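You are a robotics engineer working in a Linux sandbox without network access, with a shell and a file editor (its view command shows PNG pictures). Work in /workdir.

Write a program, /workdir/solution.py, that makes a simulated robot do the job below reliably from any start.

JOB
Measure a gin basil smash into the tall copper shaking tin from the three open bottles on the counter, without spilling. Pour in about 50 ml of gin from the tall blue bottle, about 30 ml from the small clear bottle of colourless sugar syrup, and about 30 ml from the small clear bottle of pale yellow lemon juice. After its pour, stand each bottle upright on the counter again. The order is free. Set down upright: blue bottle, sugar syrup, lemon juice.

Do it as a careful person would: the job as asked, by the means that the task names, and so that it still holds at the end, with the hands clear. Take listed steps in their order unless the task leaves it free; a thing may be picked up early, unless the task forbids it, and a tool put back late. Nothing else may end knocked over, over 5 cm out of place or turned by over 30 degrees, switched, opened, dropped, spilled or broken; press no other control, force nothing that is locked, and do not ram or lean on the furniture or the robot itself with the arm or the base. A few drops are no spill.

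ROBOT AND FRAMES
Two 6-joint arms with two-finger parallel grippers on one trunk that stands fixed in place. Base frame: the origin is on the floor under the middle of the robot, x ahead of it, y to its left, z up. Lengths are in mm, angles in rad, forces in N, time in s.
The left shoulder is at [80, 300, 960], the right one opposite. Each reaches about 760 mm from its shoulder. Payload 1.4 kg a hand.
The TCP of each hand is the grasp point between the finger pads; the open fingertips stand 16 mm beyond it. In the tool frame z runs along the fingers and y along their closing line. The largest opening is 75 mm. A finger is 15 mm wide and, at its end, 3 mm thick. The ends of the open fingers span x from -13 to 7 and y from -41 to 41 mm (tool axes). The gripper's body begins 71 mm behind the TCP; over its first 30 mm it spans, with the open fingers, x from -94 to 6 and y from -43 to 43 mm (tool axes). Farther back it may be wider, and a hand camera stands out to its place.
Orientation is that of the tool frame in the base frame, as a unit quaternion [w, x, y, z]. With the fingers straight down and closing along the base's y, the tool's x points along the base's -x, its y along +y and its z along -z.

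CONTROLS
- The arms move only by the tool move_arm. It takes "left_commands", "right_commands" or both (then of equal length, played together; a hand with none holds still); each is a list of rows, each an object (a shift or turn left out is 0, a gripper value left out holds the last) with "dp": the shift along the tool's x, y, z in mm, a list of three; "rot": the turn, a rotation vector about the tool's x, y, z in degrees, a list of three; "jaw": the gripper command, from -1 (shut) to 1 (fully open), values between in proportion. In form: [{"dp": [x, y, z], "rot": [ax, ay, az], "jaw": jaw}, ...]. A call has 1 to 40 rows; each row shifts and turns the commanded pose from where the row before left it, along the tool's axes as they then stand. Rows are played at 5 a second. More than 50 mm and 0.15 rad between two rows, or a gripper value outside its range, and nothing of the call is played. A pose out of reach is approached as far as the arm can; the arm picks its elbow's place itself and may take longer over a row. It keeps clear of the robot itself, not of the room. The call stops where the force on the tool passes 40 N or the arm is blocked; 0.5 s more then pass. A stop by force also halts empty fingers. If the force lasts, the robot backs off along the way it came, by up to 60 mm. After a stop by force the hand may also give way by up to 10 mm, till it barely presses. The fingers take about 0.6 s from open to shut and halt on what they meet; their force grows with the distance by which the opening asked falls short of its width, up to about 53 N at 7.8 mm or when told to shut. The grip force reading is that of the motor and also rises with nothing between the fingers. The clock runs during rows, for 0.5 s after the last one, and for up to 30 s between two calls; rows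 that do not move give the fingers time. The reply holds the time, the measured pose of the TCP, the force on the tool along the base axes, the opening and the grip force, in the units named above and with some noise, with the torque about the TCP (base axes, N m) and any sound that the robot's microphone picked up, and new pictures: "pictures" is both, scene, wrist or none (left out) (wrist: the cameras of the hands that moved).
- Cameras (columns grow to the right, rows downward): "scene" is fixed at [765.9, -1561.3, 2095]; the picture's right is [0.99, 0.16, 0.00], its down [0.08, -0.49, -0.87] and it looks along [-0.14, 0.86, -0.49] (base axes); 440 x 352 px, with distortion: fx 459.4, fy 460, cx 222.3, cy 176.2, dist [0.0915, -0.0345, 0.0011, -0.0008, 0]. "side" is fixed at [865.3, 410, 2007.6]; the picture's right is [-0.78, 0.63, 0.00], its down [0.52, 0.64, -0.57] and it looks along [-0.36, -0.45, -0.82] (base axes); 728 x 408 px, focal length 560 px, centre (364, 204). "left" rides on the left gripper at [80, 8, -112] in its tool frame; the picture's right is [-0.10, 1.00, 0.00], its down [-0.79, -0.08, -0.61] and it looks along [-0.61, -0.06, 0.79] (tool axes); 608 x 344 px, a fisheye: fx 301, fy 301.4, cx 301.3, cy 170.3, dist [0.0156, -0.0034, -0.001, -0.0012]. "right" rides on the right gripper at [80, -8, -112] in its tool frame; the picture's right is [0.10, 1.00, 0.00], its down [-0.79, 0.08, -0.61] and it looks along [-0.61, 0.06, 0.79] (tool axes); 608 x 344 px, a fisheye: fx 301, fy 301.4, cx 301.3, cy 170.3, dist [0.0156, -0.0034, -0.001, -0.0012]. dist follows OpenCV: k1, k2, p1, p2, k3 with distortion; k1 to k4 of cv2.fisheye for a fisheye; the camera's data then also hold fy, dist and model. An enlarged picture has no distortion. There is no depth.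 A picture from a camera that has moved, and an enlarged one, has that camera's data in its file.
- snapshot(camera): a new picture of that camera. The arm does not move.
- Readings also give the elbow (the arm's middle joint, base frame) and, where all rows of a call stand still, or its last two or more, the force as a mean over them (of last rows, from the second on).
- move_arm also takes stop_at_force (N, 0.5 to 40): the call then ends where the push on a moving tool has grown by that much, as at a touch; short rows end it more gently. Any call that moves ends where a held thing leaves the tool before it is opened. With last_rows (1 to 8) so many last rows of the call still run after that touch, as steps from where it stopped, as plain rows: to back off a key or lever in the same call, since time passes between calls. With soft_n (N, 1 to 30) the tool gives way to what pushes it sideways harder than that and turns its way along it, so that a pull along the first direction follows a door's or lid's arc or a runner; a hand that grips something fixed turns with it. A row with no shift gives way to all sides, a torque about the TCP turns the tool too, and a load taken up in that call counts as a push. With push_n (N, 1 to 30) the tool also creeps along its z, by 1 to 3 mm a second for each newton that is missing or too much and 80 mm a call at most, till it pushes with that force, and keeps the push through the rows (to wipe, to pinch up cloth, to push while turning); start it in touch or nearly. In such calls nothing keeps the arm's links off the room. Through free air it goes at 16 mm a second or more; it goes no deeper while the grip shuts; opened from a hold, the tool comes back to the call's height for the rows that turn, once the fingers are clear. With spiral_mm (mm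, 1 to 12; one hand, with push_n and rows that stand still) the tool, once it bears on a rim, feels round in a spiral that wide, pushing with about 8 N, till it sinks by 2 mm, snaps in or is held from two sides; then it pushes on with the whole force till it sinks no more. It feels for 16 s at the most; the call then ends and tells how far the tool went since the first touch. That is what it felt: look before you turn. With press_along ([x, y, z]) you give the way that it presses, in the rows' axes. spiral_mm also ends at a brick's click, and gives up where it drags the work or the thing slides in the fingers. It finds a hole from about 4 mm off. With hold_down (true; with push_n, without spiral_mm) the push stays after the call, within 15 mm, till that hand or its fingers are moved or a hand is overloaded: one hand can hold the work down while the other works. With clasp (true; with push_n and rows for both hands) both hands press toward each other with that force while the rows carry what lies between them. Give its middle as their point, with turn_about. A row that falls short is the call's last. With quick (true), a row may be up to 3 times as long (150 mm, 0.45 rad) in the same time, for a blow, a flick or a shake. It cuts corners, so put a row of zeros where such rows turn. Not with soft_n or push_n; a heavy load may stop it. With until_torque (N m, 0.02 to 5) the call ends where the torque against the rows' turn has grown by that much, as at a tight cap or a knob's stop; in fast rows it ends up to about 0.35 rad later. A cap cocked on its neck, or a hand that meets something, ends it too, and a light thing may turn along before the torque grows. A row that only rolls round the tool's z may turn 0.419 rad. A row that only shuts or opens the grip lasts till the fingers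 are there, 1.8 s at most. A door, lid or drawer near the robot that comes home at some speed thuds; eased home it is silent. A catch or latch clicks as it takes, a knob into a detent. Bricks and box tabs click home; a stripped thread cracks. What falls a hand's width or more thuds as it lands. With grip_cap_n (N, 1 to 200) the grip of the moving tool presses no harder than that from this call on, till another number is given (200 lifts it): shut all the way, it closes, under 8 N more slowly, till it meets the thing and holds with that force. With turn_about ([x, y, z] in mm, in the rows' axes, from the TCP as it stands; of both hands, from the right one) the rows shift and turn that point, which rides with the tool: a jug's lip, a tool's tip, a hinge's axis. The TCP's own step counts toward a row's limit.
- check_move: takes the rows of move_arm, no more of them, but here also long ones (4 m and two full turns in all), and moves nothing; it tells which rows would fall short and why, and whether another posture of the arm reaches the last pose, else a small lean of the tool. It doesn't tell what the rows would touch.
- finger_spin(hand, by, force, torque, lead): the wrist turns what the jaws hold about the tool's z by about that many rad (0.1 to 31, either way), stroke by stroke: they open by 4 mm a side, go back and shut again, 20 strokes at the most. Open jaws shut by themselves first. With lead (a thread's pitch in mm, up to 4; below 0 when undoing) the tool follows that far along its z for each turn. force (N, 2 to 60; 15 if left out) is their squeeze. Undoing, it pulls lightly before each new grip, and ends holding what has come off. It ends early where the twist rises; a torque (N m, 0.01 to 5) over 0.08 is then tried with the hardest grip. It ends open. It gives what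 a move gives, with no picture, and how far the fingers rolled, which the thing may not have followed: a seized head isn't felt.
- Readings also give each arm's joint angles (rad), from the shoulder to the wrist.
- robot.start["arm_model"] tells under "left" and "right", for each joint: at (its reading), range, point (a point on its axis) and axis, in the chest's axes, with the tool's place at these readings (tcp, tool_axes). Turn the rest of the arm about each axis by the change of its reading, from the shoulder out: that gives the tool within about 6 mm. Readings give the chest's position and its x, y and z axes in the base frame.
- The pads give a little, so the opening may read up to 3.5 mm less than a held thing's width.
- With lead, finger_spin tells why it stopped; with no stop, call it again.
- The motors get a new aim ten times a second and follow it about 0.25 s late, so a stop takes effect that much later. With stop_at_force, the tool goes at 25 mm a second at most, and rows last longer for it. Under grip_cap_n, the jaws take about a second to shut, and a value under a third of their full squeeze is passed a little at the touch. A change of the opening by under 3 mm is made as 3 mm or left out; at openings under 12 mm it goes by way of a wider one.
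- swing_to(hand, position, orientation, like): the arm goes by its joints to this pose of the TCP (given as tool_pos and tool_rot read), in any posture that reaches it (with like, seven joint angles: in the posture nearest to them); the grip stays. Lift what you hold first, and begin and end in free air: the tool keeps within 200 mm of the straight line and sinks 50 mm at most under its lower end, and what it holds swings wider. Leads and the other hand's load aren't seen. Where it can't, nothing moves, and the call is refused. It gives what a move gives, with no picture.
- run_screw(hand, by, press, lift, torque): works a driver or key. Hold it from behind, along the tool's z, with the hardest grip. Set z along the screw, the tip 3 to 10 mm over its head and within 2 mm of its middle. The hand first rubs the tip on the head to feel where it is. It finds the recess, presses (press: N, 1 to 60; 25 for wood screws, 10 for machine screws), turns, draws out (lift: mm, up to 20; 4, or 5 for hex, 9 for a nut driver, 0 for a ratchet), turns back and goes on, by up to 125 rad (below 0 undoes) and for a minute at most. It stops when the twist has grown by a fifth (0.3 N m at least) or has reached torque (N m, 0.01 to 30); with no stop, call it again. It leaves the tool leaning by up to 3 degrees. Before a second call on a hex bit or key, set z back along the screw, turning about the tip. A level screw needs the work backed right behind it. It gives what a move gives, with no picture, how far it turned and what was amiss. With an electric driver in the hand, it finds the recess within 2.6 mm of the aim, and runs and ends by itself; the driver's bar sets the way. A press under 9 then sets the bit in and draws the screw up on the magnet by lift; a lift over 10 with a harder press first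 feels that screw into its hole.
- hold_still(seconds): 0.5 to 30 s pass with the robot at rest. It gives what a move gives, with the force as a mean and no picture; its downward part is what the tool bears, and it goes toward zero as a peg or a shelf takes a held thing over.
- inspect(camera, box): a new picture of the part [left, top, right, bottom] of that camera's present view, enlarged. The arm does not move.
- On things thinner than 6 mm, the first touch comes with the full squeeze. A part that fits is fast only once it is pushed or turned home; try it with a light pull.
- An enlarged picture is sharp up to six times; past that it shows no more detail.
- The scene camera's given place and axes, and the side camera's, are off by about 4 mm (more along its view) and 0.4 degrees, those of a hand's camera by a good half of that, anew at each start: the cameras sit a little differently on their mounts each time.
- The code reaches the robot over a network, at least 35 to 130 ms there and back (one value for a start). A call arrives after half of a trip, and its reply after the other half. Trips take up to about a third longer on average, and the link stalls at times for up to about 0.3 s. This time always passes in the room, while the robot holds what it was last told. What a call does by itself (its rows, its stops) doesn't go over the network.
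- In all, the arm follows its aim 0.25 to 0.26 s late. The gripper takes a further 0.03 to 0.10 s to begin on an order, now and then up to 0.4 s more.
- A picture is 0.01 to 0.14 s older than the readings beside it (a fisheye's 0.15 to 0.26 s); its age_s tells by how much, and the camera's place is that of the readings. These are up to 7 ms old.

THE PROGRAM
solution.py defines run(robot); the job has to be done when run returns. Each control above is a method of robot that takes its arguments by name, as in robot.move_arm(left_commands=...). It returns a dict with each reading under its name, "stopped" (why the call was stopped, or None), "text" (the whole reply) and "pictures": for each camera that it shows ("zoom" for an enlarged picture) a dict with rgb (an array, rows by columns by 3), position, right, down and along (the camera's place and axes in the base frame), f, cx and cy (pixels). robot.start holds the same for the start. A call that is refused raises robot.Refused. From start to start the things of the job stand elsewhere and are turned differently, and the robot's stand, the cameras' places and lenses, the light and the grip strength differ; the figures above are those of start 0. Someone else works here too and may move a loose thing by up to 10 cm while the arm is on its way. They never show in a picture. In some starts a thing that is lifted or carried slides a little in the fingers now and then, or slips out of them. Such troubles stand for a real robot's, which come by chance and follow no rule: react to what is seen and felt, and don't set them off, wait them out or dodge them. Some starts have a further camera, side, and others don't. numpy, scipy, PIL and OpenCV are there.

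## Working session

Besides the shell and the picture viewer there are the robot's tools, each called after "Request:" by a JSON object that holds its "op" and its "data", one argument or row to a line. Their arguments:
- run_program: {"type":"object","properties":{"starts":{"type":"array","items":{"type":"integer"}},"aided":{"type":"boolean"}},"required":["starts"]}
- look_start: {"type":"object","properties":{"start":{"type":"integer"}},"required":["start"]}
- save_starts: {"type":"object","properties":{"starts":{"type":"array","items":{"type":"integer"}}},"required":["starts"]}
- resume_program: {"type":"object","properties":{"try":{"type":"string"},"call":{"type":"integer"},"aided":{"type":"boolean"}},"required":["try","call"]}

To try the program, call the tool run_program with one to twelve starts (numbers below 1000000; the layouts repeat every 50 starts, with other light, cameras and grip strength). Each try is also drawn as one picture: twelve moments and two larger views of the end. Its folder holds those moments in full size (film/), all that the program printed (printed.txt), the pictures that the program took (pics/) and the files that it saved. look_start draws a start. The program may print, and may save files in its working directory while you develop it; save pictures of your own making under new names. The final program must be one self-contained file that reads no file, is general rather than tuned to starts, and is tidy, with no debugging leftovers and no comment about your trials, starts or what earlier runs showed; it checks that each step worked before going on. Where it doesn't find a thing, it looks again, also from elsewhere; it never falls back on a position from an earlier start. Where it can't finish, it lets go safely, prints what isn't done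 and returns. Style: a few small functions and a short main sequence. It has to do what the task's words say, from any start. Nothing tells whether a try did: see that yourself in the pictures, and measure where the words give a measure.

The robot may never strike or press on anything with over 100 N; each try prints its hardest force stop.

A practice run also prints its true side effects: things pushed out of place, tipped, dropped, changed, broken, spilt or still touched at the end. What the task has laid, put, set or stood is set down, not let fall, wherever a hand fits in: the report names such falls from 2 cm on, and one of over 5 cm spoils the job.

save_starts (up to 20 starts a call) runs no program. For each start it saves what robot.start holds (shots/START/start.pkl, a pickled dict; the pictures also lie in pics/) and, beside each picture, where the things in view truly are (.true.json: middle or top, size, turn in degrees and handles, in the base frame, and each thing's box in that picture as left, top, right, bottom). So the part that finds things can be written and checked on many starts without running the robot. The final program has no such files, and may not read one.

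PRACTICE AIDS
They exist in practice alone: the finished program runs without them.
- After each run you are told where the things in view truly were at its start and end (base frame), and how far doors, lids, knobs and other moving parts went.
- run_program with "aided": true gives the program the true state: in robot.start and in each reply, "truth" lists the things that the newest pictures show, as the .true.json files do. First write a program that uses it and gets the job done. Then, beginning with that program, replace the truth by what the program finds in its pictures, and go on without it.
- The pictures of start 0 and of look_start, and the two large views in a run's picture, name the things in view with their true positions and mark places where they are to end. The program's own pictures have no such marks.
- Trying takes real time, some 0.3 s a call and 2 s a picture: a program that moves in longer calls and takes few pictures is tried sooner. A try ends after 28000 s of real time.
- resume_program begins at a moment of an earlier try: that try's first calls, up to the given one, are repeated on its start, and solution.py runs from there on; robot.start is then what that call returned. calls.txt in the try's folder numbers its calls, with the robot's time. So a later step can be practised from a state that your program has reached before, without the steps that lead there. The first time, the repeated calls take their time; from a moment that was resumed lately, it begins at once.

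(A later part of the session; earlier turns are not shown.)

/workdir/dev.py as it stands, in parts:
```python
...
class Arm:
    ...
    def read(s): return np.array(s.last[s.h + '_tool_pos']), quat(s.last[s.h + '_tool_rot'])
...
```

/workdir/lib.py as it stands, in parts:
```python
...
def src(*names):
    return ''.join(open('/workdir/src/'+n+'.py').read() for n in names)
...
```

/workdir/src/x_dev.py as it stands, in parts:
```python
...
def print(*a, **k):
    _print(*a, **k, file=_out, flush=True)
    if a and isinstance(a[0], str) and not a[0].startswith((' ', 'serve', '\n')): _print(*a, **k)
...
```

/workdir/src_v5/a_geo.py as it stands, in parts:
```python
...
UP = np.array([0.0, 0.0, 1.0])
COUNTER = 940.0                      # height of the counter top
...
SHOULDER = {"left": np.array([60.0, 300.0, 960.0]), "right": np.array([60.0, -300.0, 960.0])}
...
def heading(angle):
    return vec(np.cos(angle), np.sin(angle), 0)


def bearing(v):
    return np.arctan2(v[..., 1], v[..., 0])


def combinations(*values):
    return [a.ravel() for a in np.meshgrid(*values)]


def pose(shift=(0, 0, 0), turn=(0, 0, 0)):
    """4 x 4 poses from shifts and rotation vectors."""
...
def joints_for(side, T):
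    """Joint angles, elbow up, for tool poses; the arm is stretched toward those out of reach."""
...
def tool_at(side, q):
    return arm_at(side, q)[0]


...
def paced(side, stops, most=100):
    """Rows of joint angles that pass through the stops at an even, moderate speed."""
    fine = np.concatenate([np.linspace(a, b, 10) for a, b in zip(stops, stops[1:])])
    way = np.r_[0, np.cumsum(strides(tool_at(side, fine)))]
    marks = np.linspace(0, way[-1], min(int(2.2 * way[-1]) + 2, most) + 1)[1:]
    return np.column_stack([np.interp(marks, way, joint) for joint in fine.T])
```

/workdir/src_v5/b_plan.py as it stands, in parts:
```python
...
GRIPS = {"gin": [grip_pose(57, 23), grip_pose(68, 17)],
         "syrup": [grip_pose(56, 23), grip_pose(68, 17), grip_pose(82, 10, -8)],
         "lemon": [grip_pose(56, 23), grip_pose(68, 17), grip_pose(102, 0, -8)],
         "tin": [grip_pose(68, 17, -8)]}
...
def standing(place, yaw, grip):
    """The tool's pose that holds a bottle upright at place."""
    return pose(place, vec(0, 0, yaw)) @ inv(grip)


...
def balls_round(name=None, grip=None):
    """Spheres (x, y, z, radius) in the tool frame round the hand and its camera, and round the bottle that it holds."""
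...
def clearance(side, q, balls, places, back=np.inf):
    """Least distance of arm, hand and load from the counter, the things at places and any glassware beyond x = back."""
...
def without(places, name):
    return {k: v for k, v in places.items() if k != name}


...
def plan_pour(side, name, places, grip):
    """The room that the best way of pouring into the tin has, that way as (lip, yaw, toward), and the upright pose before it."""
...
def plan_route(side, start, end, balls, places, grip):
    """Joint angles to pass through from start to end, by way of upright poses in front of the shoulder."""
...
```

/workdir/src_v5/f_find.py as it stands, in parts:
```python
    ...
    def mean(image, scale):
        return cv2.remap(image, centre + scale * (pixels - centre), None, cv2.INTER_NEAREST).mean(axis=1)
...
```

```bash
cd /workdir; cat src/a_geo.py src/b_plan.py
```

```text
import contextlib
import itertools

import cv2
import numpy as np
from numpy.linalg import inv, norm
from scipy.linalg import block_diag
from scipy.sparse.csgraph import shortest_path
from scipy.spatial.transform import Rotation

UP = np.array([0.0, 0.0, 1.0])
COUNTER = 940.0                      # height of the counter top
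CLUTTER = 150.0                      # height of the glassware at the back of the counter
SHOULDER = {"left": np.array([60.0, 300.0, 960.0]), "right": np.array([60.0, -300.0, 960.0])}

# Outlines as (radius, height), in mm.
SHAPE = {"gin": np.array([(27.5, 0), (32.5, 5), (32.5, 139), (14.6, 217), (13, 281)]),
         "syrup": np.array([(24.5, 0), (29, 5), (29, 84.5), (14.4, 142), (13.1, 197)]),
         "lemon": np.array([(24.5, 0), (29, 5), (29, 102.5), (14.3, 145), (13.4, 197)]),
         "tin": np.array([(29, 0), (31, 3), (35.5, 68), (43.2, 175)])}
BORE = {"gin": (29.7, 8.8), "syrup": (26.5, 8.8), "lemon": (26.5, 8.8)}     # the liquid's radius, and the height of its floor
MASS = {"gin": 0.6, "syrup": 0.33, "lemon": 0.33}
DOSE = {"gin": 50.0, "syrup": 30.0, "lemon": 30.0}

# The arm: link lengths, the wrist's centre in the tool frame, joint limits and give (rad per N m).
UPPER, FORE, FORE_BEND, WRIST_LINK = 264.0, 252.2, 0.240, 74.0
WRIST = np.array([-44.0, 0.0, -166.4])
LOW = np.radians([-140, -50, 27, -74, 8, -112])
HIGH = np.radians([140, 112, 170, 84, 172, 112])
GIVE = 1 / np.array([80.0, 80.0, 70.0, 10.0, 10.0, 10.0])


class Trouble(Exception):
    """A step did not work."""


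# ---------------------------------------------------------------- poses and kinematics

def unit(v):
    return v / norm(v, axis=-1, keepdims=True)


def dot(a, b):
    return np.sum(a * b, axis=-1)


def vec(*parts):
    return np.stack(np.broadcast_arrays(*parts), axis=-1).astype(float)


def heading(angle):
    return vec(np.cos(angle), np.sin(angle), 0)


def bearing(v):
    return np.arctan2(v[..., 1], v[..., 0])


def combinations(*values):
    return [a.ravel() for a in np.meshgrid(*values)]


def pose(shift=(0, 0, 0), turn=(0, 0, 0)):
    """4 x 4 poses from shifts and rotation vectors."""
    shift, turn = np.broadcast_arrays(np.asarray(shift, float), np.asarray(turn, float))
    T = np.zeros(shift.shape[:-1] + (4, 4))
    T[..., :3, :3] = Rotation.from_rotvec(turn.reshape(-1, 3).copy()).as_matrix().reshape(shift.shape + (3,))
    T[..., :3, 3], T[..., 3, 3] = shift, 1
    return T


def turn_of(T):
    return Rotation.from_matrix(T[..., :3, :3].reshape(-1, 3, 3)).as_rotvec().reshape(T.shape[:-2] + (3,))


def carry(T, points):
    """Points (n x 3) of the frames T in the frame that T is given in."""
    return points @ np.swapaxes(T[..., :3, :3], -1, -2) + T[..., None, :3, 3]


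def strides(poses):
    """The length of each step between poses, as a share of the longest row that the arm takes."""
    steps = inv(poses[:-1]) @ poses[1:]
    return np.maximum(norm(steps[:, :3, 3], axis=1) / 50, norm(turn_of(steps), axis=1) / 0.15)


def between(A, B, n):
    """n evenly spaced poses after A, up to B."""
    s = np.linspace(0, 1, n + 1)[1:, None]
    T = A[..., None, :, :] @ pose(turn=s * turn_of(inv(A) @ B)[..., None, :])
    T[..., :3, 3] = (1 - s) * A[..., None, :3, 3] + s * B[..., None, :3, 3]
    return T


def joints_for(side, T):
    """Joint angles, elbow up, for tool poses; the arm is stretched toward those out of reach."""
    w = carry(T, WRIST[None])[..., 0, :] - SHOULDER[side]
    out, z = heading(bearing(w)), T[..., :3, 2]
    left = np.cross(UP, out)
    link = unit(z - left * dot(z, left)[..., None])
    axis = np.cross(left, link)
    p = w - WRIST_LINK * link - 20 * out
    far, rise = np.clip(norm(p, axis=-1), 50, UPPER + FORE - 2.6), np.arctan2(p[..., 2], dot(p, out))
    upper = rise + np.arccos((UPPER ** 2 + far ** 2 - FORE ** 2) / (2 * UPPER * far))
    fore = rise - np.arccos((FORE ** 2 + far ** 2 - UPPER ** 2) / (2 * FORE * far)) - FORE_BEND
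    return vec(bearing(w), np.pi / 2 - upper, upper - fore, fore - np.arctan2(link[..., 2], dot(link, out)),
               np.arccos(dot(z, left)), np.arctan2(-dot(T[..., :3, 1], axis), dot(T[..., :3, 0], axis)))


def arm_at(side, q):
    """The tool's pose, and a point and the axis of each joint, at joint angles q."""
    out = heading(q[..., 0])
    left = np.cross(UP, out)
    def sloping(a):
        return np.cos(a)[..., None] * out - np.sin(a)[..., None] * UP
    slope = q[..., 1] + q[..., 2] - np.pi / 2
    top = SHOULDER[side] + 20 * out
    elbow = top + UPPER * sloping(q[..., 1] - np.pi / 2)
    end, link = elbow + FORE * sloping(slope - FORE_BEND), sloping(slope + q[..., 3])
    wrist, axis = end + WRIST_LINK * link, np.cross(left, link)
    z = np.sin(q[..., 4, None]) * link + np.cos(q[..., 4, None]) * left
    T = pose(wrist)
    T[..., :3, :3] = np.stack([axis, np.cross(z, axis), z], axis=-1)
    T = T @ pose(turn=vec(0, 0, q[..., 5])) @ pose(-WRIST)
    points = np.stack([top - 20 * out, top, elbow, end, wrist, wrist], axis=-2)
    return T, points, np.stack([UP + 0 * out, left, left, left, axis, z], axis=-2)


def tool_at(side, q):
    return arm_at(side, q)[0]


def sag(side, q):
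    """How far each joint gives under one kilogram between the fingers."""
    T, points, axes = arm_at(side, q)
    lever = (T[..., None, :3, 3] - points) / 1000
    return GIVE * dot(axes, np.cross(lever, -9.81 * UP))


def paced(side, stops, most=100):
    """Rows of joint angles that pass through the stops at an even, moderate speed."""
    fine = np.concatenate([np.linspace(a, b, 10) for a, b in zip(stops, stops[1:])])
    way = np.r_[0, np.cumsum(strides(tool_at(side, fine)))]
    marks = np.linspace(0, way[-1], min(int(2.2 * way[-1]) + 2, most) + 1)[1:]
    return np.column_stack([np.interp(marks, way, joint) for joint in fine.T])


# ---------------------------------------------------------------- planning

def grip_pose(height, pitch, depth=3):
    """A bottle's frame (origin at its foot, z up its axis, x away from the hand) in the tool frame."""
    return pose(turn=[0, -np.radians(90 + pitch), 0]) @ pose([-depth, 0, -height])


# The best grips come first; the later ones reach farther.
GRIPS = {"gin": [grip_pose(57, 23), grip_pose(68, 17)],
         "syrup": [grip_pose(56, 23), grip_pose(68, 17), grip_pose(82, 10, -8)],
         "lemon": [grip_pose(56, 23), grip_pose(68, 17), grip_pose(102, 0, -8)],
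         "tin": [grip_pose(68, 17, -8)]}
LOOKING = grip_pose(78, 23)          # like a grip, but farther from the counter
MARGIN = 8.0                         # the least room that a plan has to leave
SWERVES = np.radians(np.arange(-55, 56, 5))      # by how much a hand's way may differ from its arm's direction
SPOTS = vec(*combinations([450, 530], np.arange(-320, 301, 77)), COUNTER)        # where bottles may be stood


def standing(place, yaw, grip):
    """The tool's pose that holds a bottle upright at place."""
    return pose(place, vec(0, 0, yaw)) @ inv(grip)


def tilted(name, grip, lip, yaw, toward, tilt):
    """The tool's pose that tilts a bottle toward a bearing, with the middle of its mouth at lip."""
    return pose(lip, np.cross(UP, heading(toward)) * np.asarray(tilt)[..., None]) @ standing(-SHAPE[name][-1, 1] * UP, yaw, grip)


def gauging(upright):
    """Two poses that lean a held bottle toward the camera and to either side, to show its level."""
    return [upright @ pose(turn=[0, -0.22, 0]) @ pose(WRIST, angle * UP) @ pose(-WRIST) for angle in (-0.3, 0.3)]


def lookouts(side, shift=0.0):
    """Two poses from which a hand's camera sees the counter; the hand rests at the last."""
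    sign = np.sign(SHOULDER[side][1])
    return [standing(vec(x, sign * y, COUNTER + z), sign * yaw, grip_pose(68, pitch))
            for x, y, z, yaw, pitch in [(237, 206 + shift, 175, -0.5, 45), (285, 362 + shift, 100, -0.6, 38)]]


def balls_round(name=None, grip=None):
    """Spheres (x, y, z, radius) in the tool frame round the hand and its camera, and round the bottle that it holds."""
    half = 37.5 if name is None else SHAPE[name][2, 0]
    finger = [(-3, 0, 8, 8), (-10, 0, -15, 15), (-20, 3, -42, 21), (-10, 9, -72, 21), (-45, 9, -72, 21), (-79, 6, -73, 18)]
    body = [(-44, 0, -88, 30), (-44, 0, -125, 33), (-44, 0, -166, 38), (30, 0, -112, 12), (55, 0, -112, 14), (80, 0, -112, 17)]
    balls = np.array([(x, s * (y + half), z, r) for x, y, z, r in finger for s in (-1, 1)] + body)
    if name is None:
        return balls
    heights = np.linspace(half - 8, SHAPE[name][-1, 1] - 8, 7)
    return np.r_[balls, np.c_[carry(grip, vec(0, 0, heights)), np.interp(heights, *SHAPE[name].T[::-1]) + 2]]


def within_limits(q):
    return np.all((q > LOW) & (q < HIGH), axis=-1)


def clearance(side, q, balls, places, back=np.inf):
    """Least distance of arm, hand and load from the counter, the things at places and any glassware beyond x = back."""
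    T, links, _ = arm_at(side, q)
    arm = np.array([(0, 0, 0, 1, 0, 0), (0, 0, 0.25, 0.75, 0, 0), (0, 0, 0.5, 0.5, 0, 0), (0, 0, 0.75, 0.25, 0, 0)]) @ links
    x, y, z = np.moveaxis(np.concatenate([carry(T, balls[:, :3]), arm], axis=-2) - COUNTER * UP, -1, 0)
    free = np.minimum(z, np.hypot(np.maximum(back - x, 0), np.maximum(z - CLUTTER, 0))) + 20
    for name, place in places.items():
        shape, away = SHAPE[name], np.hypot(x - place[0], y - place[1])
        columns = [shape[-1]] if name == "tin" else [shape[2] + [0, 15], [shape[2:4, 0].mean(), shape[3, 1] - 10], shape[4]]
        for radius, top in columns:
            free = np.minimum(free, np.hypot(np.maximum(away - radius, 0), np.maximum(z - top, 0)))
    return np.where(within_limits(q), (free - np.r_[balls[:, 3], 48, 40, 40, 40]).min(axis=-1), -100.0)


def without(places, name):
    return {k: v for k, v in places.items() if k != name}


def reach_room(side, name, places, grip, yaw, above=0.0):
    """The room that the open hand has on its way to a thing's place, from each of these directions."""
    line = places[name] - heading(yaw)[:, None] * np.array([[0], [0], [25], [55], [85], [125]]) + above * UP * np.eye(6, 1)
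    return clearance(side, joints_for(side, standing(line, yaw[:, None], grip)), balls_round(), without(places, name)).min(axis=-1)


def plan_reach(side, name, places, grip, twist=0.0, above=0.0):
    """The room on the best way to a thing's place, and the direction of that way."""
    yaw = bearing(places[name] - SHOULDER[side]) + SWERVES
    room = reach_room(side, name, places, grip, yaw, above)
    best = np.argmax(np.minimum(room, 25) - 12 * (SWERVES - twist) ** 2)
    return room[best], yaw[best]


def plan_pour(side, name, places, grip):
    """The room that the best way of pouring into the tin has, that way as (lip, yaw, toward), and the upright pose before it."""
    tin = places["tin"]
    swerve, way, rise, aside = combinations(np.radians(np.arange(-45, 46, 9)), np.radians([-105, -90, -78, 78, 90, 105]),
                                            [45, 55, 65, 75, 82, 90], [0, 6, 12, 18])
    cost = 0.2 * rise + 0.03 * aside ** 2 + 20 * np.abs(np.cos(way)) + 3 * swerve ** 2
    yaw = bearing(tin - SHOULDER[side]) + swerve
    lip = tin + (175 + rise[:, None]) * UP - 16 * heading(yaw + way) - aside[:, None] * heading(yaw)
    arc = np.array([tilted(name, grip, lip, yaw, yaw + way, np.radians(tilt)) for tilt in (70, 84, 96)])
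    q = joints_for(side, arc)
    cost += 0.04 * np.maximum(45 - np.degrees(q[..., 2]).min(axis=0), 0) ** 2       # a straight arm is weak and misreads forces
    able = within_limits(q).all(axis=0) | (cost == cost.min())
    cost, lip, yaw, way, rise, arc = *(a[able] for a in (cost, lip, yaw, way, rise)), arc[:, able]
    out = bearing(arc[1, :, :3, 3] - SHOULDER[side])
    ready = standing(SHOULDER[side] + 420 * heading(out) + (110 + rise[:, None]) * UP, out + 0.35 * np.sign(yaw - out), grip)
    stops = joints_for(side, np.array([*gauging(ready), pose(-30 * UP) @ ready, *arc]))
    path = np.concatenate([stops, np.linspace(stops[2], stops[3], 8)[1:-1]])
    room = clearance(side, path, balls_round(name, grip), without(places, name), tin[0] + 50).min(axis=0)
    best = np.argmax(np.minimum(room, 16) + 3 * np.minimum(room, MARGIN + 2) - cost)
    return room[best], (lip[best], yaw[best], yaw[best] + way[best]), ready[best]


def plan_route(side, start, end, balls, places, grip):
    """Joint angles to pass through from start to end, by way of upright poses in front of the shoulder."""
    radius, yaw, lift = combinations([270, 350, 440], np.radians(np.arange(-50, 51, 20)), [85, 215])
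    spots = SHOULDER[side] * [1, 1, 0] + radius[:, None] * heading(yaw) + (COUNTER + lift[:, None]) * UP
    stops = np.concatenate([[start, end], joints_for(side, standing(spots, yaw, grip))])
    a, b = np.triu_indices(len(stops), 1)
    room = clearance(side, np.linspace(stops[a], stops[b], 9), balls, places, 600)
    cost = np.zeros((len(stops), len(stops)))
    cost[a, b] = 80 + 200 * norm(stops[a] - stops[b], axis=1) + (np.maximum(45 - room, 0) ** 2).sum(axis=0)
    previous = shortest_path(cost, directed=False, indices=1, return_predecessors=True)[1]
    route = [0]
    while route[-1] != 1:
        route.append(previous[route[-1]])
    return stops[route]


def rooms(name, places):
    """The room for reaching a bottle and for pouring it, by each hand in each grip."""
    return np.minimum([[[plan(side, name, places, grip)[0] for grip in GRIPS[name]] for side in SHOULDER] for plan in (plan_reach, plan_pour)], 25)


def prospect(name, places):
    """How well a bottle can be poured from its place, or else be brought to a better one; and by which hand and grip."""
    reach, pour = rooms(name, places)
    rank, both = np.arange(len(GRIPS[name])), np.minimum(reach, pour)
    merit = np.where(both > MARGIN, both - 30 * rank, reach + min(pour.max() - 15, 0) - 50 - 5 * rank)
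    side, k = np.unravel_index(merit.argmax(), merit.shape)
    return merit.max(), list(SHOULDER)[side], GRIPS[name][k]


def hindered(name, places):
    """Whether the tin's place alone keeps a bottle from being reached or poured."""
    return rooms(name, {k: places[k] for k in (name, "tin")}).max(axis=(1, 2)).min() < MARGIN + 2


def helpful_shifts(places, waiting):
    """Shifts of the tin after which the waiting bottles can be reached and poured."""
    distance, angle = combinations([40, 65, 90, 115, 140], np.radians(np.arange(70, 291, 20)))
    return [shift for shift in distance[:, None] * heading(angle)
            if all(rooms(name, {**places, "tin": places["tin"] + shift}).max(axis=(1, 2)).min() > MARGIN + 5 for name in waiting)]


def plan_slide(places, shifts):
    """The room for the best of these shifts of the tin, and the hand, its direction and that shift."""
    choices, tin = [(-100, -100, None, None, None)], places["tin"]
    for side, shift in itertools.product(SHOULDER, shifts):
        path, yaw = np.linspace(tin, tin + shift, 5), bearing(tin - SHOULDER[side]) + SWERVES
        room = np.min([reach_room(side, "tin", {**places, "tin": place}, GRIPS["tin"][0], yaw) for place in path], axis=0)
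        room = np.minimum(room, min(norm(path[1:] - places[name], axis=1).min() for name in DOSE) - 78)
        merit = np.minimum(room, 20) - 5 * SWERVES ** 2 - 0.05 * norm(shift)
        choices.append((merit.max(), room[merit.argmax()], side, yaw[merit.argmax()], shift))
    return max(choices, key=lambda choice: choice[0])[1:]


def choose_spot(side, name, places, grip, waiting, twist, aloof):
    """Where and from which direction to stand a held bottle, so that the waiting ones can still be poured.
    With twist, it is to be gripped again from another direction; with aloof, it has to leave room round the tin."""
    choices = []
    for spot in [places[name], *SPOTS]:
        after = {**places, name: spot}
        room, yaw = plan_reach(side, name, after, grip, -twist, above=45)
        room = min(room, *(norm(spot - place) - 85 for place in without(places, name).values()))
        merit = sum(prospect(other, after)[0] for other in waiting) if room > MARGIN else -1000
        if twist:
            merit += 60 * min(plan_reach(side, name, after, grip, twist)[1] - yaw, 1.0)
        merit += 0.12 * aloof * norm(spot - places["tin"])
        choices.append((merit + 2 * min(room, 25) - 0.02 * norm(spot - places[name]), yaw, tuple(spot)))
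    _, yaw, spot = max(choices)
    return np.array(spot), yaw
```

```bash
cd /workdir; cat src/g_hand.py; cat t59.py t60.py
```

```text
# ---------------------------------------------------------------- moving a hand

class Hand:
    """One arm. It is told true joint angles; its commands allow for the readings' errors, for sag and for friction."""

    def __init__(self, robot, side, belief):
        self.robot, self.side, self.belief, self.reply = robot, side, belief, robot.start
        self.lens = carried(robot.start["pictures"][side], inv(self.reading()))
        self.held, self.grip, self.load = None, None, 0.0       # the bottle, its frame in the tool frame, and the mass borne
        self.resume()

    def reading(self):
        w, x, y, z = self.reply[self.side + "_tool_rot"]
        return pose(self.reply[self.side + "_tool_pos"], Rotation.from_quat([x, y, z, w]).as_rotvec())

    def angles(self):
        return joints_for(self.side, self.reading())

    def measured(self):
        return tool_at(self.side, self.angles() + self.belief[self.side])

    def goal(self):
        return tool_at(self.side, self.aim + self.belief[self.side])

    def miss(self):
        return norm((self.measured() - self.goal())[:3, 3])

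    def gap(self):
        return self.reply[self.side + "_finger_gap"]

    def holds(self):
        """Whether the fingers are round a bottle's body."""
        return self.held is not None and abs(self.gap() + 4 - 2 * SHAPE[self.held][2, 0]) < 7

    def carries(self):
        """Whether the hand holds a bottle well above the counter."""
        return self.held in MASS and self.holds() and (self.measured() @ self.grip)[2, 3] > COUNTER + 55

    def resume(self, aim=None, trim=0.0):
        """Go on from where the arm has come to rest; that pose becomes its aim, unless one is given."""
        self.aim, self.trim, self.command = self.angles(), np.zeros(6), self.reading()
        self.load *= self.holds()
        with contextlib.suppress(self.robot.Refused):
            self.swing_to(self.aim if aim is None else aim, trim)

    def check(self):
        """Make sure that the last move worked. An arm that rests at its goal is not blocked, however far off its command lies."""
        note(self.reply)  # dev
        why = self.reply["stopped"] or ("out of reach" in self.reply["text"] and "the arm fell short")
        if why: print('   miss', (self.measured() - self.goal())[:3, 3], self.load, np.degrees(self.angles() - self.aim), np.degrees(self.aim), self.reply[self.side + '_contact_force'])  # dev
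        if why and "blocked" in why and self.miss() < 30 + 25 * self.load:
            self.resume(self.aim, self.trim)
        elif why:
            self.resume()
            raise Trouble(why)

    def swing_to(self, aim, trim=0.0):
        command = tool_at(self.side, aim - self.load * sag(self.side, aim) + trim)
        self.reply = self.robot.swing_to(hand=self.side, position=command[:3, 3].tolist(), like=self.reply[self.side + "_joint angles"],
                                         orientation=np.roll(Rotation.from_matrix(command[:3, :3]).as_quat(), 1).tolist())
        self.aim, self.trim, self.command = aim, trim + np.zeros(6), command

    def swing(self, T):
        """Go to a pose nearby, by the joints."""
        q = joints_for(self.side, T)
        try:
            self.swing_to(q - self.belief[self.side])
        except self.robot.Refused:
            note(dict(text='', stopped='swing refused'))  # dev
            self.follow(paced(self.side, [self.aim + self.belief[self.side], q]))
        self.check()

    def play(self, commands, jaw=None):
        poses = np.concatenate([[self.command], commands])
        poses = np.concatenate([poses[:1], *(between(A, B, int(1.02 * s) + 1) for A, B, s in zip(poses, commands, strides(poses)))])
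        rows = [{"dp": step[:3, 3].tolist(), "rot": np.degrees(turn_of(step)).tolist()} for step in inv(poses[:-1]) @ poses[1:]]
        if jaw is not None:
            rows[0]["jaw"] = jaw
        if len(rows) > 40 and self.held: print('   LONG', len(rows), len(commands))  # dev
        self.command = commands[-1]
        for first in range(0, len(rows), 40):
            self.reply = self.robot.move_arm(**{self.side + "_commands": rows[first:first + 40]})
            if self.reply["stopped"]:
                break
        self.check()

    def follow(self, q, loads=None, trim=0.0):
        """One row for each set of joint angles and its load, while the trim changes evenly to its new value."""
        loads = np.full(len(q), self.load) if loads is None else loads
        aims = q - self.belief[self.side]
        trims = np.linspace(self.trim, trim + np.zeros(6), len(q) + 1)[1:]
        self.aim, self.load, self.trim = aims[-1], loads[-1], trims[-1]
        self.play(tool_at(self.side, np.clip(aims - loads[:, None] * sag(self.side, aims) + trims, LOW - 0.05, HIGH + 0.05)))

    def go(self, T, rows, trim=0.0):
        """Move in a straight line."""
        self.follow(joints_for(self.side, between(self.goal(), T, rows)), trim=trim)

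    def settle(self):
        """Press on against the joints' friction till the tool is at its goal."""
        for _ in range(3):
            if self.miss() > 1.5:
                self.go(self.goal(), 2, np.clip(self.trim + self.aim - self.angles(), -0.06, 0.06))

    def set_jaw(self, jaw):
        self.play(np.array([self.command] * 4), jaw)

    def travel(self, end, lower=False):
        """Move round the things to a pose; with lower, come down to it from above and let the counter take the load."""
        above = pose(45 * lower * UP) @ end
        descent = joints_for(self.side, between(above, end, 12))[:12 * lower]
        stops = plan_route(self.side, self.aim + self.belief[self.side], joints_for(self.side, above), balls_round(self.held, self.grip),
                           without(self.belief.places(), self.held), GRIPS[self.held or "syrup"][0])
        route = paced(self.side, stops, 39 - len(descent) if self.load else 80)
        self.follow(np.concatenate([route, descent]), self.load * np.r_[np.ones(len(route)), np.linspace(1, 0, len(descent) + 1)[1:]])

    def look(self, points=None, wait=0.5):
        """A picture from this hand's camera, in the tool frame; it is enlarged to any points given in that frame."""
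        self.reply = self.robot.hold_still(seconds=wait)
        if points is None:
            reply = self.robot.snapshot(camera=self.side)
        else:
            reply = self.robot.inspect(camera=self.side, box=box_in(self.lens, points))
        note(reply)  # dev
        picture = reply["pictures"][self.side if points is None else "zoom"]
        return dict(carried(picture, inv(self.reading())), side=self.side, angles=self.angles())
from lib import *
exec(src('a_geo','b_plan'))
places={k:np.r_[v,940.] for k,v in dict(gin=(446.6,.1),tin=(651.8,-51.2),syrup=(501,-304),lemon=(563,128.2)).items()}
print(rooms('lemon',places))
side='right'; grip=GRIPS['lemon'][0]; yaw=.02
T0=pose(60*UP-20*heading(yaw))@standing(places['lemon'],yaw,grip)
_,way,ready=plan_pour(side,'lemon',places,grip)
balls=balls_round('lemon',grip); P=without(places,'lemon')
stops=plan_route(side,joints_for(side,T0),joints_for(side,ready),balls,P,grip)
print(np.degrees(stops)); print((tool_at(side,stops)@grip)[:,:3,3])
r=paced(side,stops,39); print(clearance(side,r,balls,P,600)); print((tool_at(side,r)@grip)[:,:3,3])
# walk through whole plans and report the room on every route
import os; os.environ['OMP_NUM_THREADS']=os.environ['OPENBLAS_NUM_THREADS']='1'
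from lib import *
exec(src('a_geo','b_plan'))
from lay import *
import time
from multiprocessing import Pool
def route_room(side,A,B,name,grip,P):
    balls=balls_round(name,grip); P=without(P,name)
    st=plan_route(side,joints_for(side,A),joints_for(side,B),balls,P,GRIPS[name or 'syrup'][0])
    if isinstance(st,tuple): st=st[1]
    c=clearance(side,np.concatenate([st[:1],paced(side,st,80)]),balls,P,600)
    return c.min(),min(c[0],c[-1])
def one(s):
    rng=np.random.default_rng(s); P=layout(s%40); waiting=list(DOSE); t=time.time(); o=[]; twist=dict.fromkeys(DOSE,0); cases=[]
    P={k:v+np.r_[rng.normal(0,5,2),0] for k,v in P.items()}
    if any(hindered(n,P) for n in DOSE): return s,'hindered',[],0
    at={side:lookouts(side)[-1] for side in SHOULDER}; txt=''
    for step in range(9):
        if not waiting: break
        c={n:prospect(n,P) for n in waiting}; n=max(c,key=lambda n:c[n][0]+5*(n=='gin')); m,side,grip=c[n]
        r,yaw=plan_reach(side,n,P,grip,twist[n]); other='left' if side=='right' else 'right'
        def go(side,A,B,name,tag):
            o.append((tag,n,side,*route_room(side,A,B,name,grip if name else None,P))); cases.append((side,A,B,name,grip if name else None,dict(P)))
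        if at[other] is not None and norm((at[other]-lookouts(other)[-1])[:3,3])>70: go(other,at[other],lookouts(other)[-1],None,'rest'); at[other]=lookouts(other)[-1]
        go(side,at[side],standing(P[n]-125*heading(yaw),yaw,LOOKING),None,'face')
        T=pose(55*UP-20*heading(yaw))@standing(P[n],yaw,grip); twist[n]=0
        txt+=f'|{n[0].upper()}{side[0]}{m:.0f} r{r:.0f} s{np.degrees(yaw-bearing(P[n]-SHOULDER[side])):.0f}'
        if m>-25:
            rp,way,ready=plan_pour(side,n,P,grip); go(side,T,ready,n,'carry'); T=ready
            u=rng.random()
            if u<.6 or step>4: waiting.remove(n)
            elif u<.8 and n!='gin': twist[n]=.55
        spot,yaw=choose_spot(side,n,P,grip,waiting,twist[n],False)
        go(side,T,pose(45*UP)@standing(spot,yaw,grip),n,'put'); P[n]=spot+np.r_[rng.normal(0,5,2),0]
        at[side]=pose(15*UP-125*heading(yaw))@standing(spot,yaw,grip)
    return s,txt+(' FAIL' if waiting else ''),list(zip(o,cases)),time.time()-t
if __name__=='__main__':
    with Pool(2) as p: R=p.map(one,range(int(sys.argv[1]),int(sys.argv[2])),1)
    pickle.dump(R,open(sys.argv[3],'wb'))
    for s,txt,o,t in R: print(s,'%.0fs'%t,txt,[(x[0],x[1],x[2],round(x[3]),round(x[4])) for x,_ in o if x[3]<8])
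    print('routes',sum(len(r[2]) for r in R),'serves',sum(r[1].count('|') for r in R))
```

```bash
cd /workdir; cat src/h_steps.py
```

```text
# ---------------------------------------------------------------- picking and placing

def look_at(hand, name, doubt, close=False):
    """Find a standing thing exactly, whose place is known to about doubt; of the dark gin bottle only the lower part serves."""
    place, lower = hand.belief.places()[name], close or name == "gin"
    picture = hand.look(box_round(inv(hand.measured()) @ pose(place), 35 + doubt, -25, 140 if lower else SHAPE[name][-1, 1] + 10))
    hand.belief.set_places({name: place}, doubt)
    seen = hand.belief.sight(picture, [name], 0.28 if close else 0.33, close_outline if lower else outline)
    keep('near' if close else 'stand', picture, name=name, place=place, found=hand.belief.places()[name], dq=hand.belief[hand.side])  # dev
    print('  look', name, hand.side, hand.belief[name] - place[:2], 'err', hand.belief[name] - true_places().get(name, place)[:2], np.degrees(hand.belief[hand.side]))  # dev
    if not seen:
        raise Trouble(f"the {name} is not standing where it was")
    return hand.belief.places()[name]


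def face(hand, name, yaw):
    """Bring the open hand in front of a thing, and look till it is where it is expected; gives its place."""
    for _ in range(4):
        expected = hand.belief.places()[name]
        hand.travel(standing(expected - 125 * heading(yaw), yaw, LOOKING))
        place = look_at(hand, name, 12)
        if norm(place - expected) < 15:
            return place
    raise Trouble(f"the {name} is not seen clearly")


def grasp(hand, name, yaw, grip):
    hand.go(standing(face(hand, name, yaw) - 45 * heading(yaw), yaw, grip if slid(grip) < 70 else GRIPS[name][1]), 5)
    hand.settle()
    hand.go(standing(look_at(hand, name, 6, close=True), yaw, grip), 5, hand.trim)
    hand.settle()
    print('  off goal %.1f' % hand.miss())  # dev
    if hand.miss() > 7:
        raise Trouble(f"the hand did not get round the {name}")
    hand.held, hand.grip = name, grip
    hand.set_jaw(-1)
    print('  gap', hand.reply[hand.side + '_finger_gap'])  # dev
    if not hand.holds():
        raise Trouble("the fingers closed on nothing")


def lift(hand):
    """Raise the gripped bottle off the counter; tells whether it came along."""
    hand.load = MASS[hand.held]
    hand.swing(pose(60 * UP - 20 * heading(bearing(hand.goal()[:3, 2]))) @ hand.goal())
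    grip, _ = fit_held([look_at_held(hand, 0.5)], hand.held, hand.grip)
    print('\n  lifted', hand.held, _, inv(grip)[:3, 3], hand.gap(), (hand.measured() - hand.goal())[:3, 3], TRUE.get(hand.held, {}).get('foot_top_z'))  # dev
    return hand.holds() and slid(grip) < slid(hand.grip) + 15


def let_down(hand):
    """Lower what may hang in the fingers till the counter takes it, and let go."""
    hand.load = 0.0
    hand.resume()
    while 12 < hand.gap() < 70 and hand.goal()[2, 3] > max(COUNTER + 70, hand.measured()[2, 3] - 15):
        hand.swing(pose(-15 * UP) @ hand.goal())
        print('   down', hand.goal()[2, 3] - COUNTER, hand.measured()[2, 3] - COUNTER, hand.gap())  # dev
    hand.resume()
    let_go(hand)


def let_go(hand):
    """Open the fingers and draw back from what they held."""
    hand.set_jaw(1)
    hand.held, hand.grip = None, None
    back = -heading(bearing(hand.goal()[:3, 2]))
    hand.go(pose(60 * back) @ hand.goal(), 5)
    hand.go(pose(65 * back + 15 * UP) @ hand.goal(), 4)


def stand_down(hand, waiting, twist=0.0):
    name = hand.held
    spot, yaw = choose_spot(hand.side, name, hand.belief.places(), hand.grip, waiting, twist, hand.belief.home is not None)
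    print(' put', name, spot[:2] - hand.belief[name], 'yaw %.2f' % yaw)  # dev
    hand.belief.set_places({name: spot}, 5)
    hand.travel(standing(spot, yaw, hand.grip), lower=True)
    let_go(hand)
    look_at(hand, name, 8)


def rest(hand):
    if norm((hand.goal() - lookouts(hand.side)[-1])[:3, 3]) > 70:
        hand.travel(lookouts(hand.side)[-1])


def working(hands, side):
    """That hand, once the other is out of its way."""
    rest(hands["left" if side == "right" else "right"])
    return hands[side]


def slide_tin(hands, belief, shifts):
    """Move the tin along the counter by the best of these shifts, without lifting it."""
    room, side, yaw, shift = plan_slide(belief.places(), shifts)
    print('slide', room, side, yaw, shift)  # dev
    if room < MARGIN:
        raise Trouble("no hand can move the tin")
    hand = working(hands, side)
    grasp(hand, "tin", yaw, GRIPS["tin"][0])
    belief.set_places({"tin": belief.places()["tin"] + shift}, 10)
    hand.go(pose(shift) @ hand.goal(), 20, hand.trim)
    hand.settle()
    let_go(hand)


# ---------------------------------------------------------------- pouring

SLUGGISH = 60.0                      # with so many ml above the lip, half of them come out in one tip
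HEAD_START = {"gin": -0.2, "syrup": 1.8, "lemon": 1.4}       # degrees added to the first tilt, for the give of the wrist
DROOP = 0.044                        # rad by which the loaded hand hangs down, away from its shoulder


def retained(name, tilts):
    """How many ml stay in a bottle at these tilts."""
    shape, (bore, floor) = SHAPE[name], BORE[name]
    heights = np.arange(floor, shape[-1, 1])
    r = np.interp(heights, *shape.T[::-1]) - shape[2, 0] + bore
    c = np.clip((r[-1] - (shape[-1, 1] - heights) / np.tan(tilts)[:, None]) / r, -1, 1)
    return (r ** 2 * (np.arccos(c) - c * np.sqrt(1 - c ** 2))).sum(axis=1) / 1000


def tilt_for(name, volume, amount):
    """The tilt at which one tip pours about that amount from a bottle that holds volume."""
    tilts = np.radians(np.arange(105, 60, -0.5))
    excess = (amount + np.sqrt(amount ** 2 + 4 * amount * SLUGGISH)) / 2
    return np.interp(volume - excess, retained(name, tilts), tilts)


class Dose:
    """The measuring of one liquid, in short tips; each tip teaches how far the next has to go."""

    def __init__(self, name):
        self.name, self.grips, self.twist = name, 0, 0.0
        self.full, self.volume, self.doubted = None, None, np.inf
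        self.side, self.tilt, self.offsets = None, None, dict.fromkeys(SHOULDER, np.radians(HEAD_START[name]))

    def missing(self):
        return DOSE[self.name] - (0 if self.full is None else self.full - self.volume)

    def done(self):
        return self.missing() < 0.06 * DOSE[self.name]

    def due(self):
        return not self.done() and self.grips < 16

    def portion(self):
        return 0.5 * self.missing() + 1

    def next_tilt(self, side, fresh):
        """The tilt for the next portion; a little less in a fresh grip."""
        self.side, self.tilt = side, tilt_for(self.name, self.volume, self.portion()) + self.offsets[side] - 0.01 * fresh
        return self.tilt

    def accept(self, volume):
        """Take in a reading; a surprising one only counts once a new grip has given it again."""
        if self.full is None:
            likely = volume > DOSE[self.name] + 30
        else:
            likely = -5 < self.volume - volume < (5 if self.tilt is None else self.portion() + 9)
        if not likely and abs(volume - self.doubted) > 5:
            print('  DOUBT', self.name, self.volume, volume)  # dev
            self.doubted = volume
            return False
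        if self.tilt is not None:
            print('  TIP', self.name, 'vol %.1f over %.2f offset %.2f got %.1f' % (self.volume, np.degrees(self.tilt - tilt_for(self.name, self.volume, 0)), np.degrees(self.offsets[self.side]), self.volume - volume))  # dev
            change = self.tilt - tilt_for(self.name, self.volume, max(self.volume - volume, 0.3)) - self.offsets[self.side]
            self.offsets[self.side] = np.clip(self.offsets[self.side] + min(change, 0.7 * change), -0.1, 0.12)
        self.full, self.volume, self.tilt, self.doubted = self.full or volume, volume, None, np.inf
        return True


def tip(hand, way, ready, tilt):
    """Tip the bottle over the tin for a moment, and bring it upright again."""
    back = np.array([1, 0.75, 0.54, 0.36, 0.22, 0.11, 0.04, 0, 0, 0, 0, 0, 0, 0.15, 0.45, 0.8])
    droop = DROOP * np.cos(way[2] - joints_for(hand.side, tilted(hand.held, hand.grip, *way, tilt))[0])
    arc = pose(np.outer(8 * back, UP - heading(way[1]))) @ tilted(hand.held, hand.grip, *way, tilt - droop - 0.35 * back)
    q, start, below = (joints_for(hand.side, T) for T in (arc, ready, pose(-30 * UP) @ ready))
    approach = np.linspace(start, q[0], 12)[1:-1]
    hand.swing(ready)
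    LOG.append(dict(tag='tip', name=hand.held, tilt=tilt, way=way, side=hand.side, offsets=hand.belief[hand.side], tin=hand.belief['tin'], true=dict(TRUE)))  # dev
    try:
        hand.follow(np.concatenate([approach, q, np.linspace(q[-1], below, 13)[1:], [(below + start) / 2, start]]))
    except Trouble:
        if (hand.measured() @ hand.grip)[2, 2] < 0.5:
            hand.swing(tool_at(hand.side, approach[-3]))
        hand.swing(ready)
        raise


def pour(hand, dose, tin_seen):
    """Tip the held bottle till the dose is out, or till it has to be gripped anew."""
    _, way, ready = plan_pour(hand.side, dose.name, hand.belief.places(), hand.grip)
    print('  lip', way[0] - hand.belief.places()['tin'], np.degrees(way[2] - way[1]).round(), 'tin err', hand.belief['tin'] - true_places().get('tin', UP)[:2])  # dev
    highest = slid(hand.grip) + 10
    hand.travel(ready)
    for tips in range(14):
        volume = measure(hand, ready)
        dose.twist = 0.55 if volume == 0 else 0.0
        if not (volume and dose.accept(volume)) or dose.done() or slid(hand.grip) > highest:
            return
        watch_tin(hand.robot, tin_seen)
        tip(hand, way, ready, dose.next_tilt(hand.side, fresh=not tips))


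def due(doses):
    return [name for name, dose in doses.items() if dose.due()]


def serve(hands, belief, doses, tin_seen):
    """Take the bottle that is best taken next, pour from it if that can be done from there, and stand it down again."""
    prospects = {name: prospect(name, belief.places()) for name in due(doses)}
    name = max(prospects, key=lambda name: prospects[name][0] + 5 * (name == "gin"))
    (merit, side, grip), dose = prospects[name], doses[name]
    room, yaw = plan_reach(side, name, belief.places(), grip, dose.twist)
    dose.grips += 1
    print('serve', name, side, round(merit), round(slid(grip)), 't', hands[side].reply['t'], 'yaw %.2f' % yaw)  # dev
    if room < MARGIN:
        raise Trouble(f"no hand gets at the {name}")
    hand = working(hands, side)
    fake(belief, name, dose, yaw)  # dev
    grasp(hand, name, yaw, grip)
    if not lift(hand):
        return let_down(hand)
    if merit > -25:
        pour(hand, dose, tin_seen)
    stand_down(hand, due(doses), dose.twist)


def work(hands, belief, doses, tin_seen):
    """Pour what can be poured with the tin where it is, then slide the tin aside or home if need be; tells whether nothing is left to do."""
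    stuck = [name for name in due(doses) if hindered(name, belief.places())]
    if stuck and belief.home is None:
        belief.home = tin_seen
    while set(due(doses)) - set(stuck):
        serve(hands, belief, doses, tin_seen)
    if due(doses):
        slide_tin(hands, belief, helpful_shifts(belief.places(), due(doses)))
    elif belief.home is not None and norm(belief.home - tin_seen) > 25:
        slide_tin(hands, belief, [belief.home - tin_seen])
    else:
        return True


def withdraw(hand):
    """Stand down what the hand holds, and go clear of everything."""
    for attempt in range(5):
        with contextlib.suppress(Trouble):
            if hand.carries() and attempt < 3:
                hand.load = MASS[hand.held]
                stand_down(hand, [])
            elif hand.held or min(norm(hand.measured()[:2, 3] - hand.belief[name]) for name in SHAPE) < 80:
                let_down(hand)
            return rest(hand)


def run(robot):
    note(robot.start)  # dev
    belief = Belief()
    hands = {side: Hand(robot, side, belief) for side in SHOULDER}
    doses, finished = {name: Dose(name) for name in DOSE}, False
    for attempt in range(14):
        try:
            finished = work(hands, belief, doses, survey(robot, hands, belief, shift=[0, -40, -20][attempt % 3]))
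        except (Trouble, robot.Refused) as trouble:
            print("Trouble:", trouble)
        finally:  # dev
            print(' cpu', time.process_time())  # dev
            dump()  # dev
        for hand in hands.values():
            withdraw(hand)
        if finished:
            break
    for dose in doses.values():
        print(f"{dose.name}: {DOSE[dose.name] - dose.missing():.0f} of {DOSE[dose.name]:.0f} ml poured", "" if dose.done() else "- not done")
    if belief.home is not None and not finished:
        print("The tin may not be back in its place.")
```

```bash
cd /workdir; cat > t65.py <<'EOF'
# replay saved route cases with old and new planners
import os; os.environ['OMP_NUM_THREADS']=os.environ['OPENBLAS_NUM_THREADS']='1'
from lib import *
exec(src('a_geo','b_plan'))
import time
from multiprocessing import Pool
def old_route(side, start, end, balls, places, grip):
    radius, yaw, lift = combinations([270, 350, 440], np.radians(np.arange(-50, 51, 20)), [85, 215])
    spots = SHOULDER[side] * [1, 1, 0] + radius[:, None] * heading(yaw) + (COUNTER + lift[:, None]) * UP
    stops = np.concatenate([[start, end], joints_for(side, standing(spots, yaw, grip))])
    a, b = np.triu_indices(len(stops), 1)
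    room = clearance(side, np.linspace(stops[a], stops[b], 9), balls, places, 600)
    cost = np.zeros((len(stops), len(stops)))
    cost[a, b] = 80 + 200 * norm(stops[a] - stops[b], axis=1) + (np.maximum(45 - room, 0) ** 2).sum(axis=0)
    previous = shortest_path(cost, directed=False, indices=1, return_predecessors=True)[1]
    route = [0]
    while route[-1] != 1:
        route.append(previous[route[-1]])
    return stops[route]
def ev(case):
    side,A,B,name,grip,P=case
    balls=balls_round(name,grip); P=without(P,name); o=[]
    for f in (old_route,plan_route):
        t=time.process_time()
        st=f(side,joints_for(side,A),joints_for(side,B),balls,P,GRIPS[name or 'syrup'][0]); t=time.process_time()-t
        r=np.concatenate([st[:1],paced(side,st,80)])
        c=clearance(side,r,balls,P)
        o+=[c.min(),min(c[0],c[-1]),len(st),len(r),t]
    return o
if __name__=='__main__':
    R=pickle.load(open(sys.argv[1],'rb'))
    cases=[(r[0],x,c) for r in R for x,c in r[2]]
    places={k:np.r_[v,940.] for k,v in dict(gin=(446.6,.1),tin=(651.8,-51.2),syrup=(501,-304),lemon=(563,128.2)).items()}
    side='right'; grip=GRIPS['lemon'][0]; yaw=.02
    T0=pose(60*UP-20*heading(yaw))@standing(places['lemon'],yaw,grip)
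    cases.append((88,('carry','lemon','right'),(side,T0,plan_pour(side,'lemon',places,grip)[2],'lemon',grip,places)))
    with Pool(2) as p: O=np.array(p.map(ev,[c[2] for c in cases],8))
    for c,o in zip(cases,O):
        if min(o[0]-min(o[1],15),o[5]-min(o[6],15))<-3: print(c[0],c[1][:3],o.round(1))
    print('mean',O.mean(0).round(2)); print('max rows',O[:,3].max(),O[:,8].max())
    for k in (0,5): print(np.percentile(O[:,k],[1,2,5,10,25,50]).round(1), np.percentile(O[:,k]-np.minimum(O[:,k+1],25),[0,1,2,5,10,25]).round(1))
EOF
python - <<'EOF'
import re
p='/workdir/src/b_plan.py'; s=open(p).read()
old=s[s.index('def plan_route'):s.index('def rooms')]
new='''def plan_route(side, start, end, balls, places, grip):
    """Joint angles to pass through from start to end, by way of poses behind either and upright ones in front of the shoulder."""
    radius, yaw, lift = combinations([270, 350, 440], np.radians(np.arange(-50, 51, 20)), [85, 215])
    spots = SHOULDER[side] * [1, 1, 0] + radius[:, None] * heading(yaw) + (COUNTER + lift[:, None]) * UP
    behind = [pose(20 * UP - far * heading(bearing(T[:3, 2]))) @ T for T in tool_at(side, np.array([start, end])) for far in (60, 120, 180)]
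    stops = np.concatenate([[start, end], joints_for(side, np.concatenate([behind, standing(spots, yaw, grip)]))])
    a, b = np.triu_indices(len(stops), 1)
    room = clearance(side, np.linspace(stops[a], stops[b], 13), balls, places, 600)
    cost = np.zeros((len(stops), len(stops)))
    cost[a, b] = 80 + 200 * norm(stops[a] - stops[b], axis=1) + 9 * (np.maximum(45 - room, 0) ** 2).mean(axis=0)
    previous = shortest_path(cost, directed=False, indices=1, return_predecessors=True)[1]
    route = [0]
    while route[-1] != 1:
        route.append(previous[route[-1]])
    return stops[route]


'''
open(p,'w').write(s.replace(old,new))
EOF
time python t65.py t60_old.pkl
```

```text
mean [50.5 51.7  2.3 16.8  0.1 50.6 51.7  2.3 16.8  0.1]
max rows 55.0 55.0
[23.2 28.8 34.7 38.3 44.1 51.1] [-12.7   0.    3.8   9.7  13.3  19.1]
[27.8 31.5 34.9 38.8 44.1 51.1] [ 0.   2.8  6.5  9.9 13.8 19.1]
real	0m58.810s
user	1m48.437s
sys	0m6.218s
```

```bash
cd /workdir; cat > t66.py <<'EOF'
from t65 import *
np.set_printoptions(linewidth=200,precision=1,suppress=True)
places={k:np.r_[v,940.] for k,v in dict(gin=(446.6,.1),tin=(651.8,-51.2),syrup=(501,-304),lemon=(563,128.2)).items()}
side='right'; grip=GRIPS['lemon'][0]; yaw=.02
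T0=pose(60*UP-20*heading(yaw))@standing(places['lemon'],yaw,grip)
_,way,ready=plan_pour(side,'lemon',places,grip)
balls=balls_round('lemon',grip); P=without(places,'lemon')
for f in (old_route,plan_route):
    stops=f(side,joints_for(side,T0),joints_for(side,ready),balls,P,grip)
    print(np.degrees(stops)); print((tool_at(side,stops)@grip)[:,:3,3])
    r=paced(side,stops,39); print(clearance(side,r,balls,P,600)); print(clearance(side,r,balls,P)); print((tool_at(side,r)@grip)[:,:3,3].T)
EOF
python t66.py; ls runs | tail -30; grep -n "serve\|put\|Trouble\|look lemon\|look gin" runs/054_start88/printed.txt | head -80
```

```text
[[ 50.5  57.1  25.3  40.8 134.3  24.5]
 [-10.  -32.8  96.1  49.7  90.    0. ]
 [ 10.  -32.8  96.1  49.7  90.   -0. ]
 [ 17.5  -1.9  76.7  41.  116.4  12.1]]
[[ 535.2  118.3  993.6]
 [ 325.9 -346.9 1155. ]
 [ 325.9 -253.1 1155. ]
 [ 475.1 -236.2 1152. ]]
[ 18.8  13.1  10.3  -2.2 -20.8 -30.7 -19.7  -6.4  12.4  23.4  35.7  52.1  70.7  82.2  88.7  70.6  55.   42.3  35.2  34.2  39.5  49.9  64.2  81.2  99.1 118.7 137.7 135.6 132.2 131.9 134.7 140.5 128.9
 109.6  91.   73.7  58.4  46.2  38.5]
[ 18.8  13.1  10.3  -2.2 -20.8 -30.7 -19.7  -6.4  12.4  23.4  35.7  52.1  70.7  87.1  88.7  70.6  55.   42.3  35.2  34.2  39.5  49.9  64.2  81.2  99.1 118.7 137.7 135.6 132.2 131.9 134.7 140.5 128.9
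 109.6  91.   73.7  58.4  46.2  38.5]
[[ 542.2  548.1  553.1  557.   559.9  561.6  562.3  561.8  560.1  557.2  553.1  547.7  541.1  533.4  524.2  513.8  502.5  489.3  475.3  460.4  443.8  426.6  408.3  389.1  369.7  349.1  329.   328.1
   329.7  330.   329.   326.8  341.3  363.5  385.9  408.4  430.9  453.2  475.1]
 [ 100.4   82.2   63.6   44.6   24.9    5.2  -14.6  -35.   -55.4  -75.6  -95.9 -116.4 -136.5 -156.  -175.9 -195.  -213.2 -231.6 -248.8 -264.9 -280.6 -294.8 -308.  -319.8 -330.  -339.  -346.  -331.6
  -313.3 -295.  -276.7 -258.5 -253.3 -252.8 -251.3 -248.9 -245.6 -241.4 -236.2]
 [1005.9 1017.8 1029.4 1040.7 1052.  1062.8 1073.2 1083.4 1093.2 1102.5 1111.4 1120.  1127.9 1135.2 1142.2 1148.3 1153.7 1158.6 1162.6 1165.6 1167.8 1168.9 1169.  1167.8 1165.3 1161.3 1156.  1155.
  1155.  1155.  1155.  1155.  1157.7 1160.3 1161.6 1161.4 1159.8 1156.6 1152. ]]
[[ 50.5  57.1  25.3  40.8 134.3  24.5]
 [ 68.5  27.9  67.5  42.4 148.2  43.1]
 [ 50.  -18.6  89.9  41.7  90.   -0. ]
 [ 17.5  -1.9  76.7  41.  116.4  12.1]]
[[ 535.2  118.3  993.6]
 [ 355.2  114.7 1013.6]
 [ 285.   -31.9 1155. ]
 [ 475.1 -236.2 1152. ]]
[ 32.   36.4  44.   48.4  54.5  61.4  66.1  72.2  72.4  64.5  57.8  54.2  54.5  55.7  55.9  58.5  64.1  72.2  81.2  88.9  98.  107.8 106.8  94.9  84.4  75.8  69.6  66.2  65.9  68.7  74.5  82.   92.8
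 103.7 105.3  88.3  71.4  54.7  38.5]
[ 32.   36.4  44.   48.4  54.5  61.4  66.1  72.2  72.4  64.5  57.8  54.2  54.5  55.7  55.9  58.5  64.1  72.2  81.2  88.9  98.  107.8 106.8  94.9  84.4  75.8  69.6  66.2  65.9  68.7  74.5  82.   92.8
 103.7 105.3  88.3  71.4  54.7  38.5]
[[ 514.3  493.1  471.6  450.1  428.6  407.4  386.4  365.9  354.4  352.2  349.3  345.9  341.8  337.3  332.4  327.   321.3  315.3  308.9  302.4  295.6  288.6  292.3  307.   321.5  335.6  349.3  362.7
   375.6  388.1  400.1  411.6  422.6  432.9  442.7  451.8  460.3  468.1  475.1]
 [ 124.3  128.6  131.2  132.   131.2  128.6  124.4  118.5  109.7   98.9   87.7   76.5   65.1   53.7   42.5   31.4   20.7   10.2    0.1   -9.5  -18.8  -27.5  -35.4  -43.   -51.4  -60.5  -70.3  -80.8
   -92.  -103.8 -116.3 -129.3 -143.  -157.3 -172.1 -187.4 -203.2 -219.5 -236.2]
 [ 997.4 1000.9 1004.1 1006.9 1009.3 1011.2 1012.6 1013.4 1019.3 1031.5 1043.7 1055.7 1067.5 1078.9 1089.8 1100.3 1110.2 1119.5 1128.4 1136.5 1144.3 1151.5 1155.  1155.1 1155.1 1155.1 1155.  1155.
  1154.9 1154.7 1154.5 1154.3 1154.1 1153.8 1153.5 1153.2 1152.8 1152.4 1152. ]]
051_start68
051_start69
052_start70
052_start71
052_start72
052_start73
053_start74
053_start75
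053_start76
053_start77
053_start78
053_start79
053_start80
053_start81
053_start82
053_start83
053_start84
053_start85
054_start101
054_start102
054_start103
054_start104
054_start105
054_start106
054_start107
054_start124
054_start86
054_start87
054_start88
054_start89
1:Trouble: the lemon is not standing where it was
2:Trouble: the gin was not found
3:Trouble: the gin was not found
4:Trouble: the gin was not found
5:Trouble: the gin was not found
6:Trouble: the gin was not found
7:Trouble: the gin was not found
8:Trouble: the gin was not found
9:Trouble: the gin was not found
10:Trouble: the gin was not found
11:Trouble: the gin was not found
12:Trouble: the gin was not found
13:Trouble: the gin was not found
14:Trouble: the gin was not found
```

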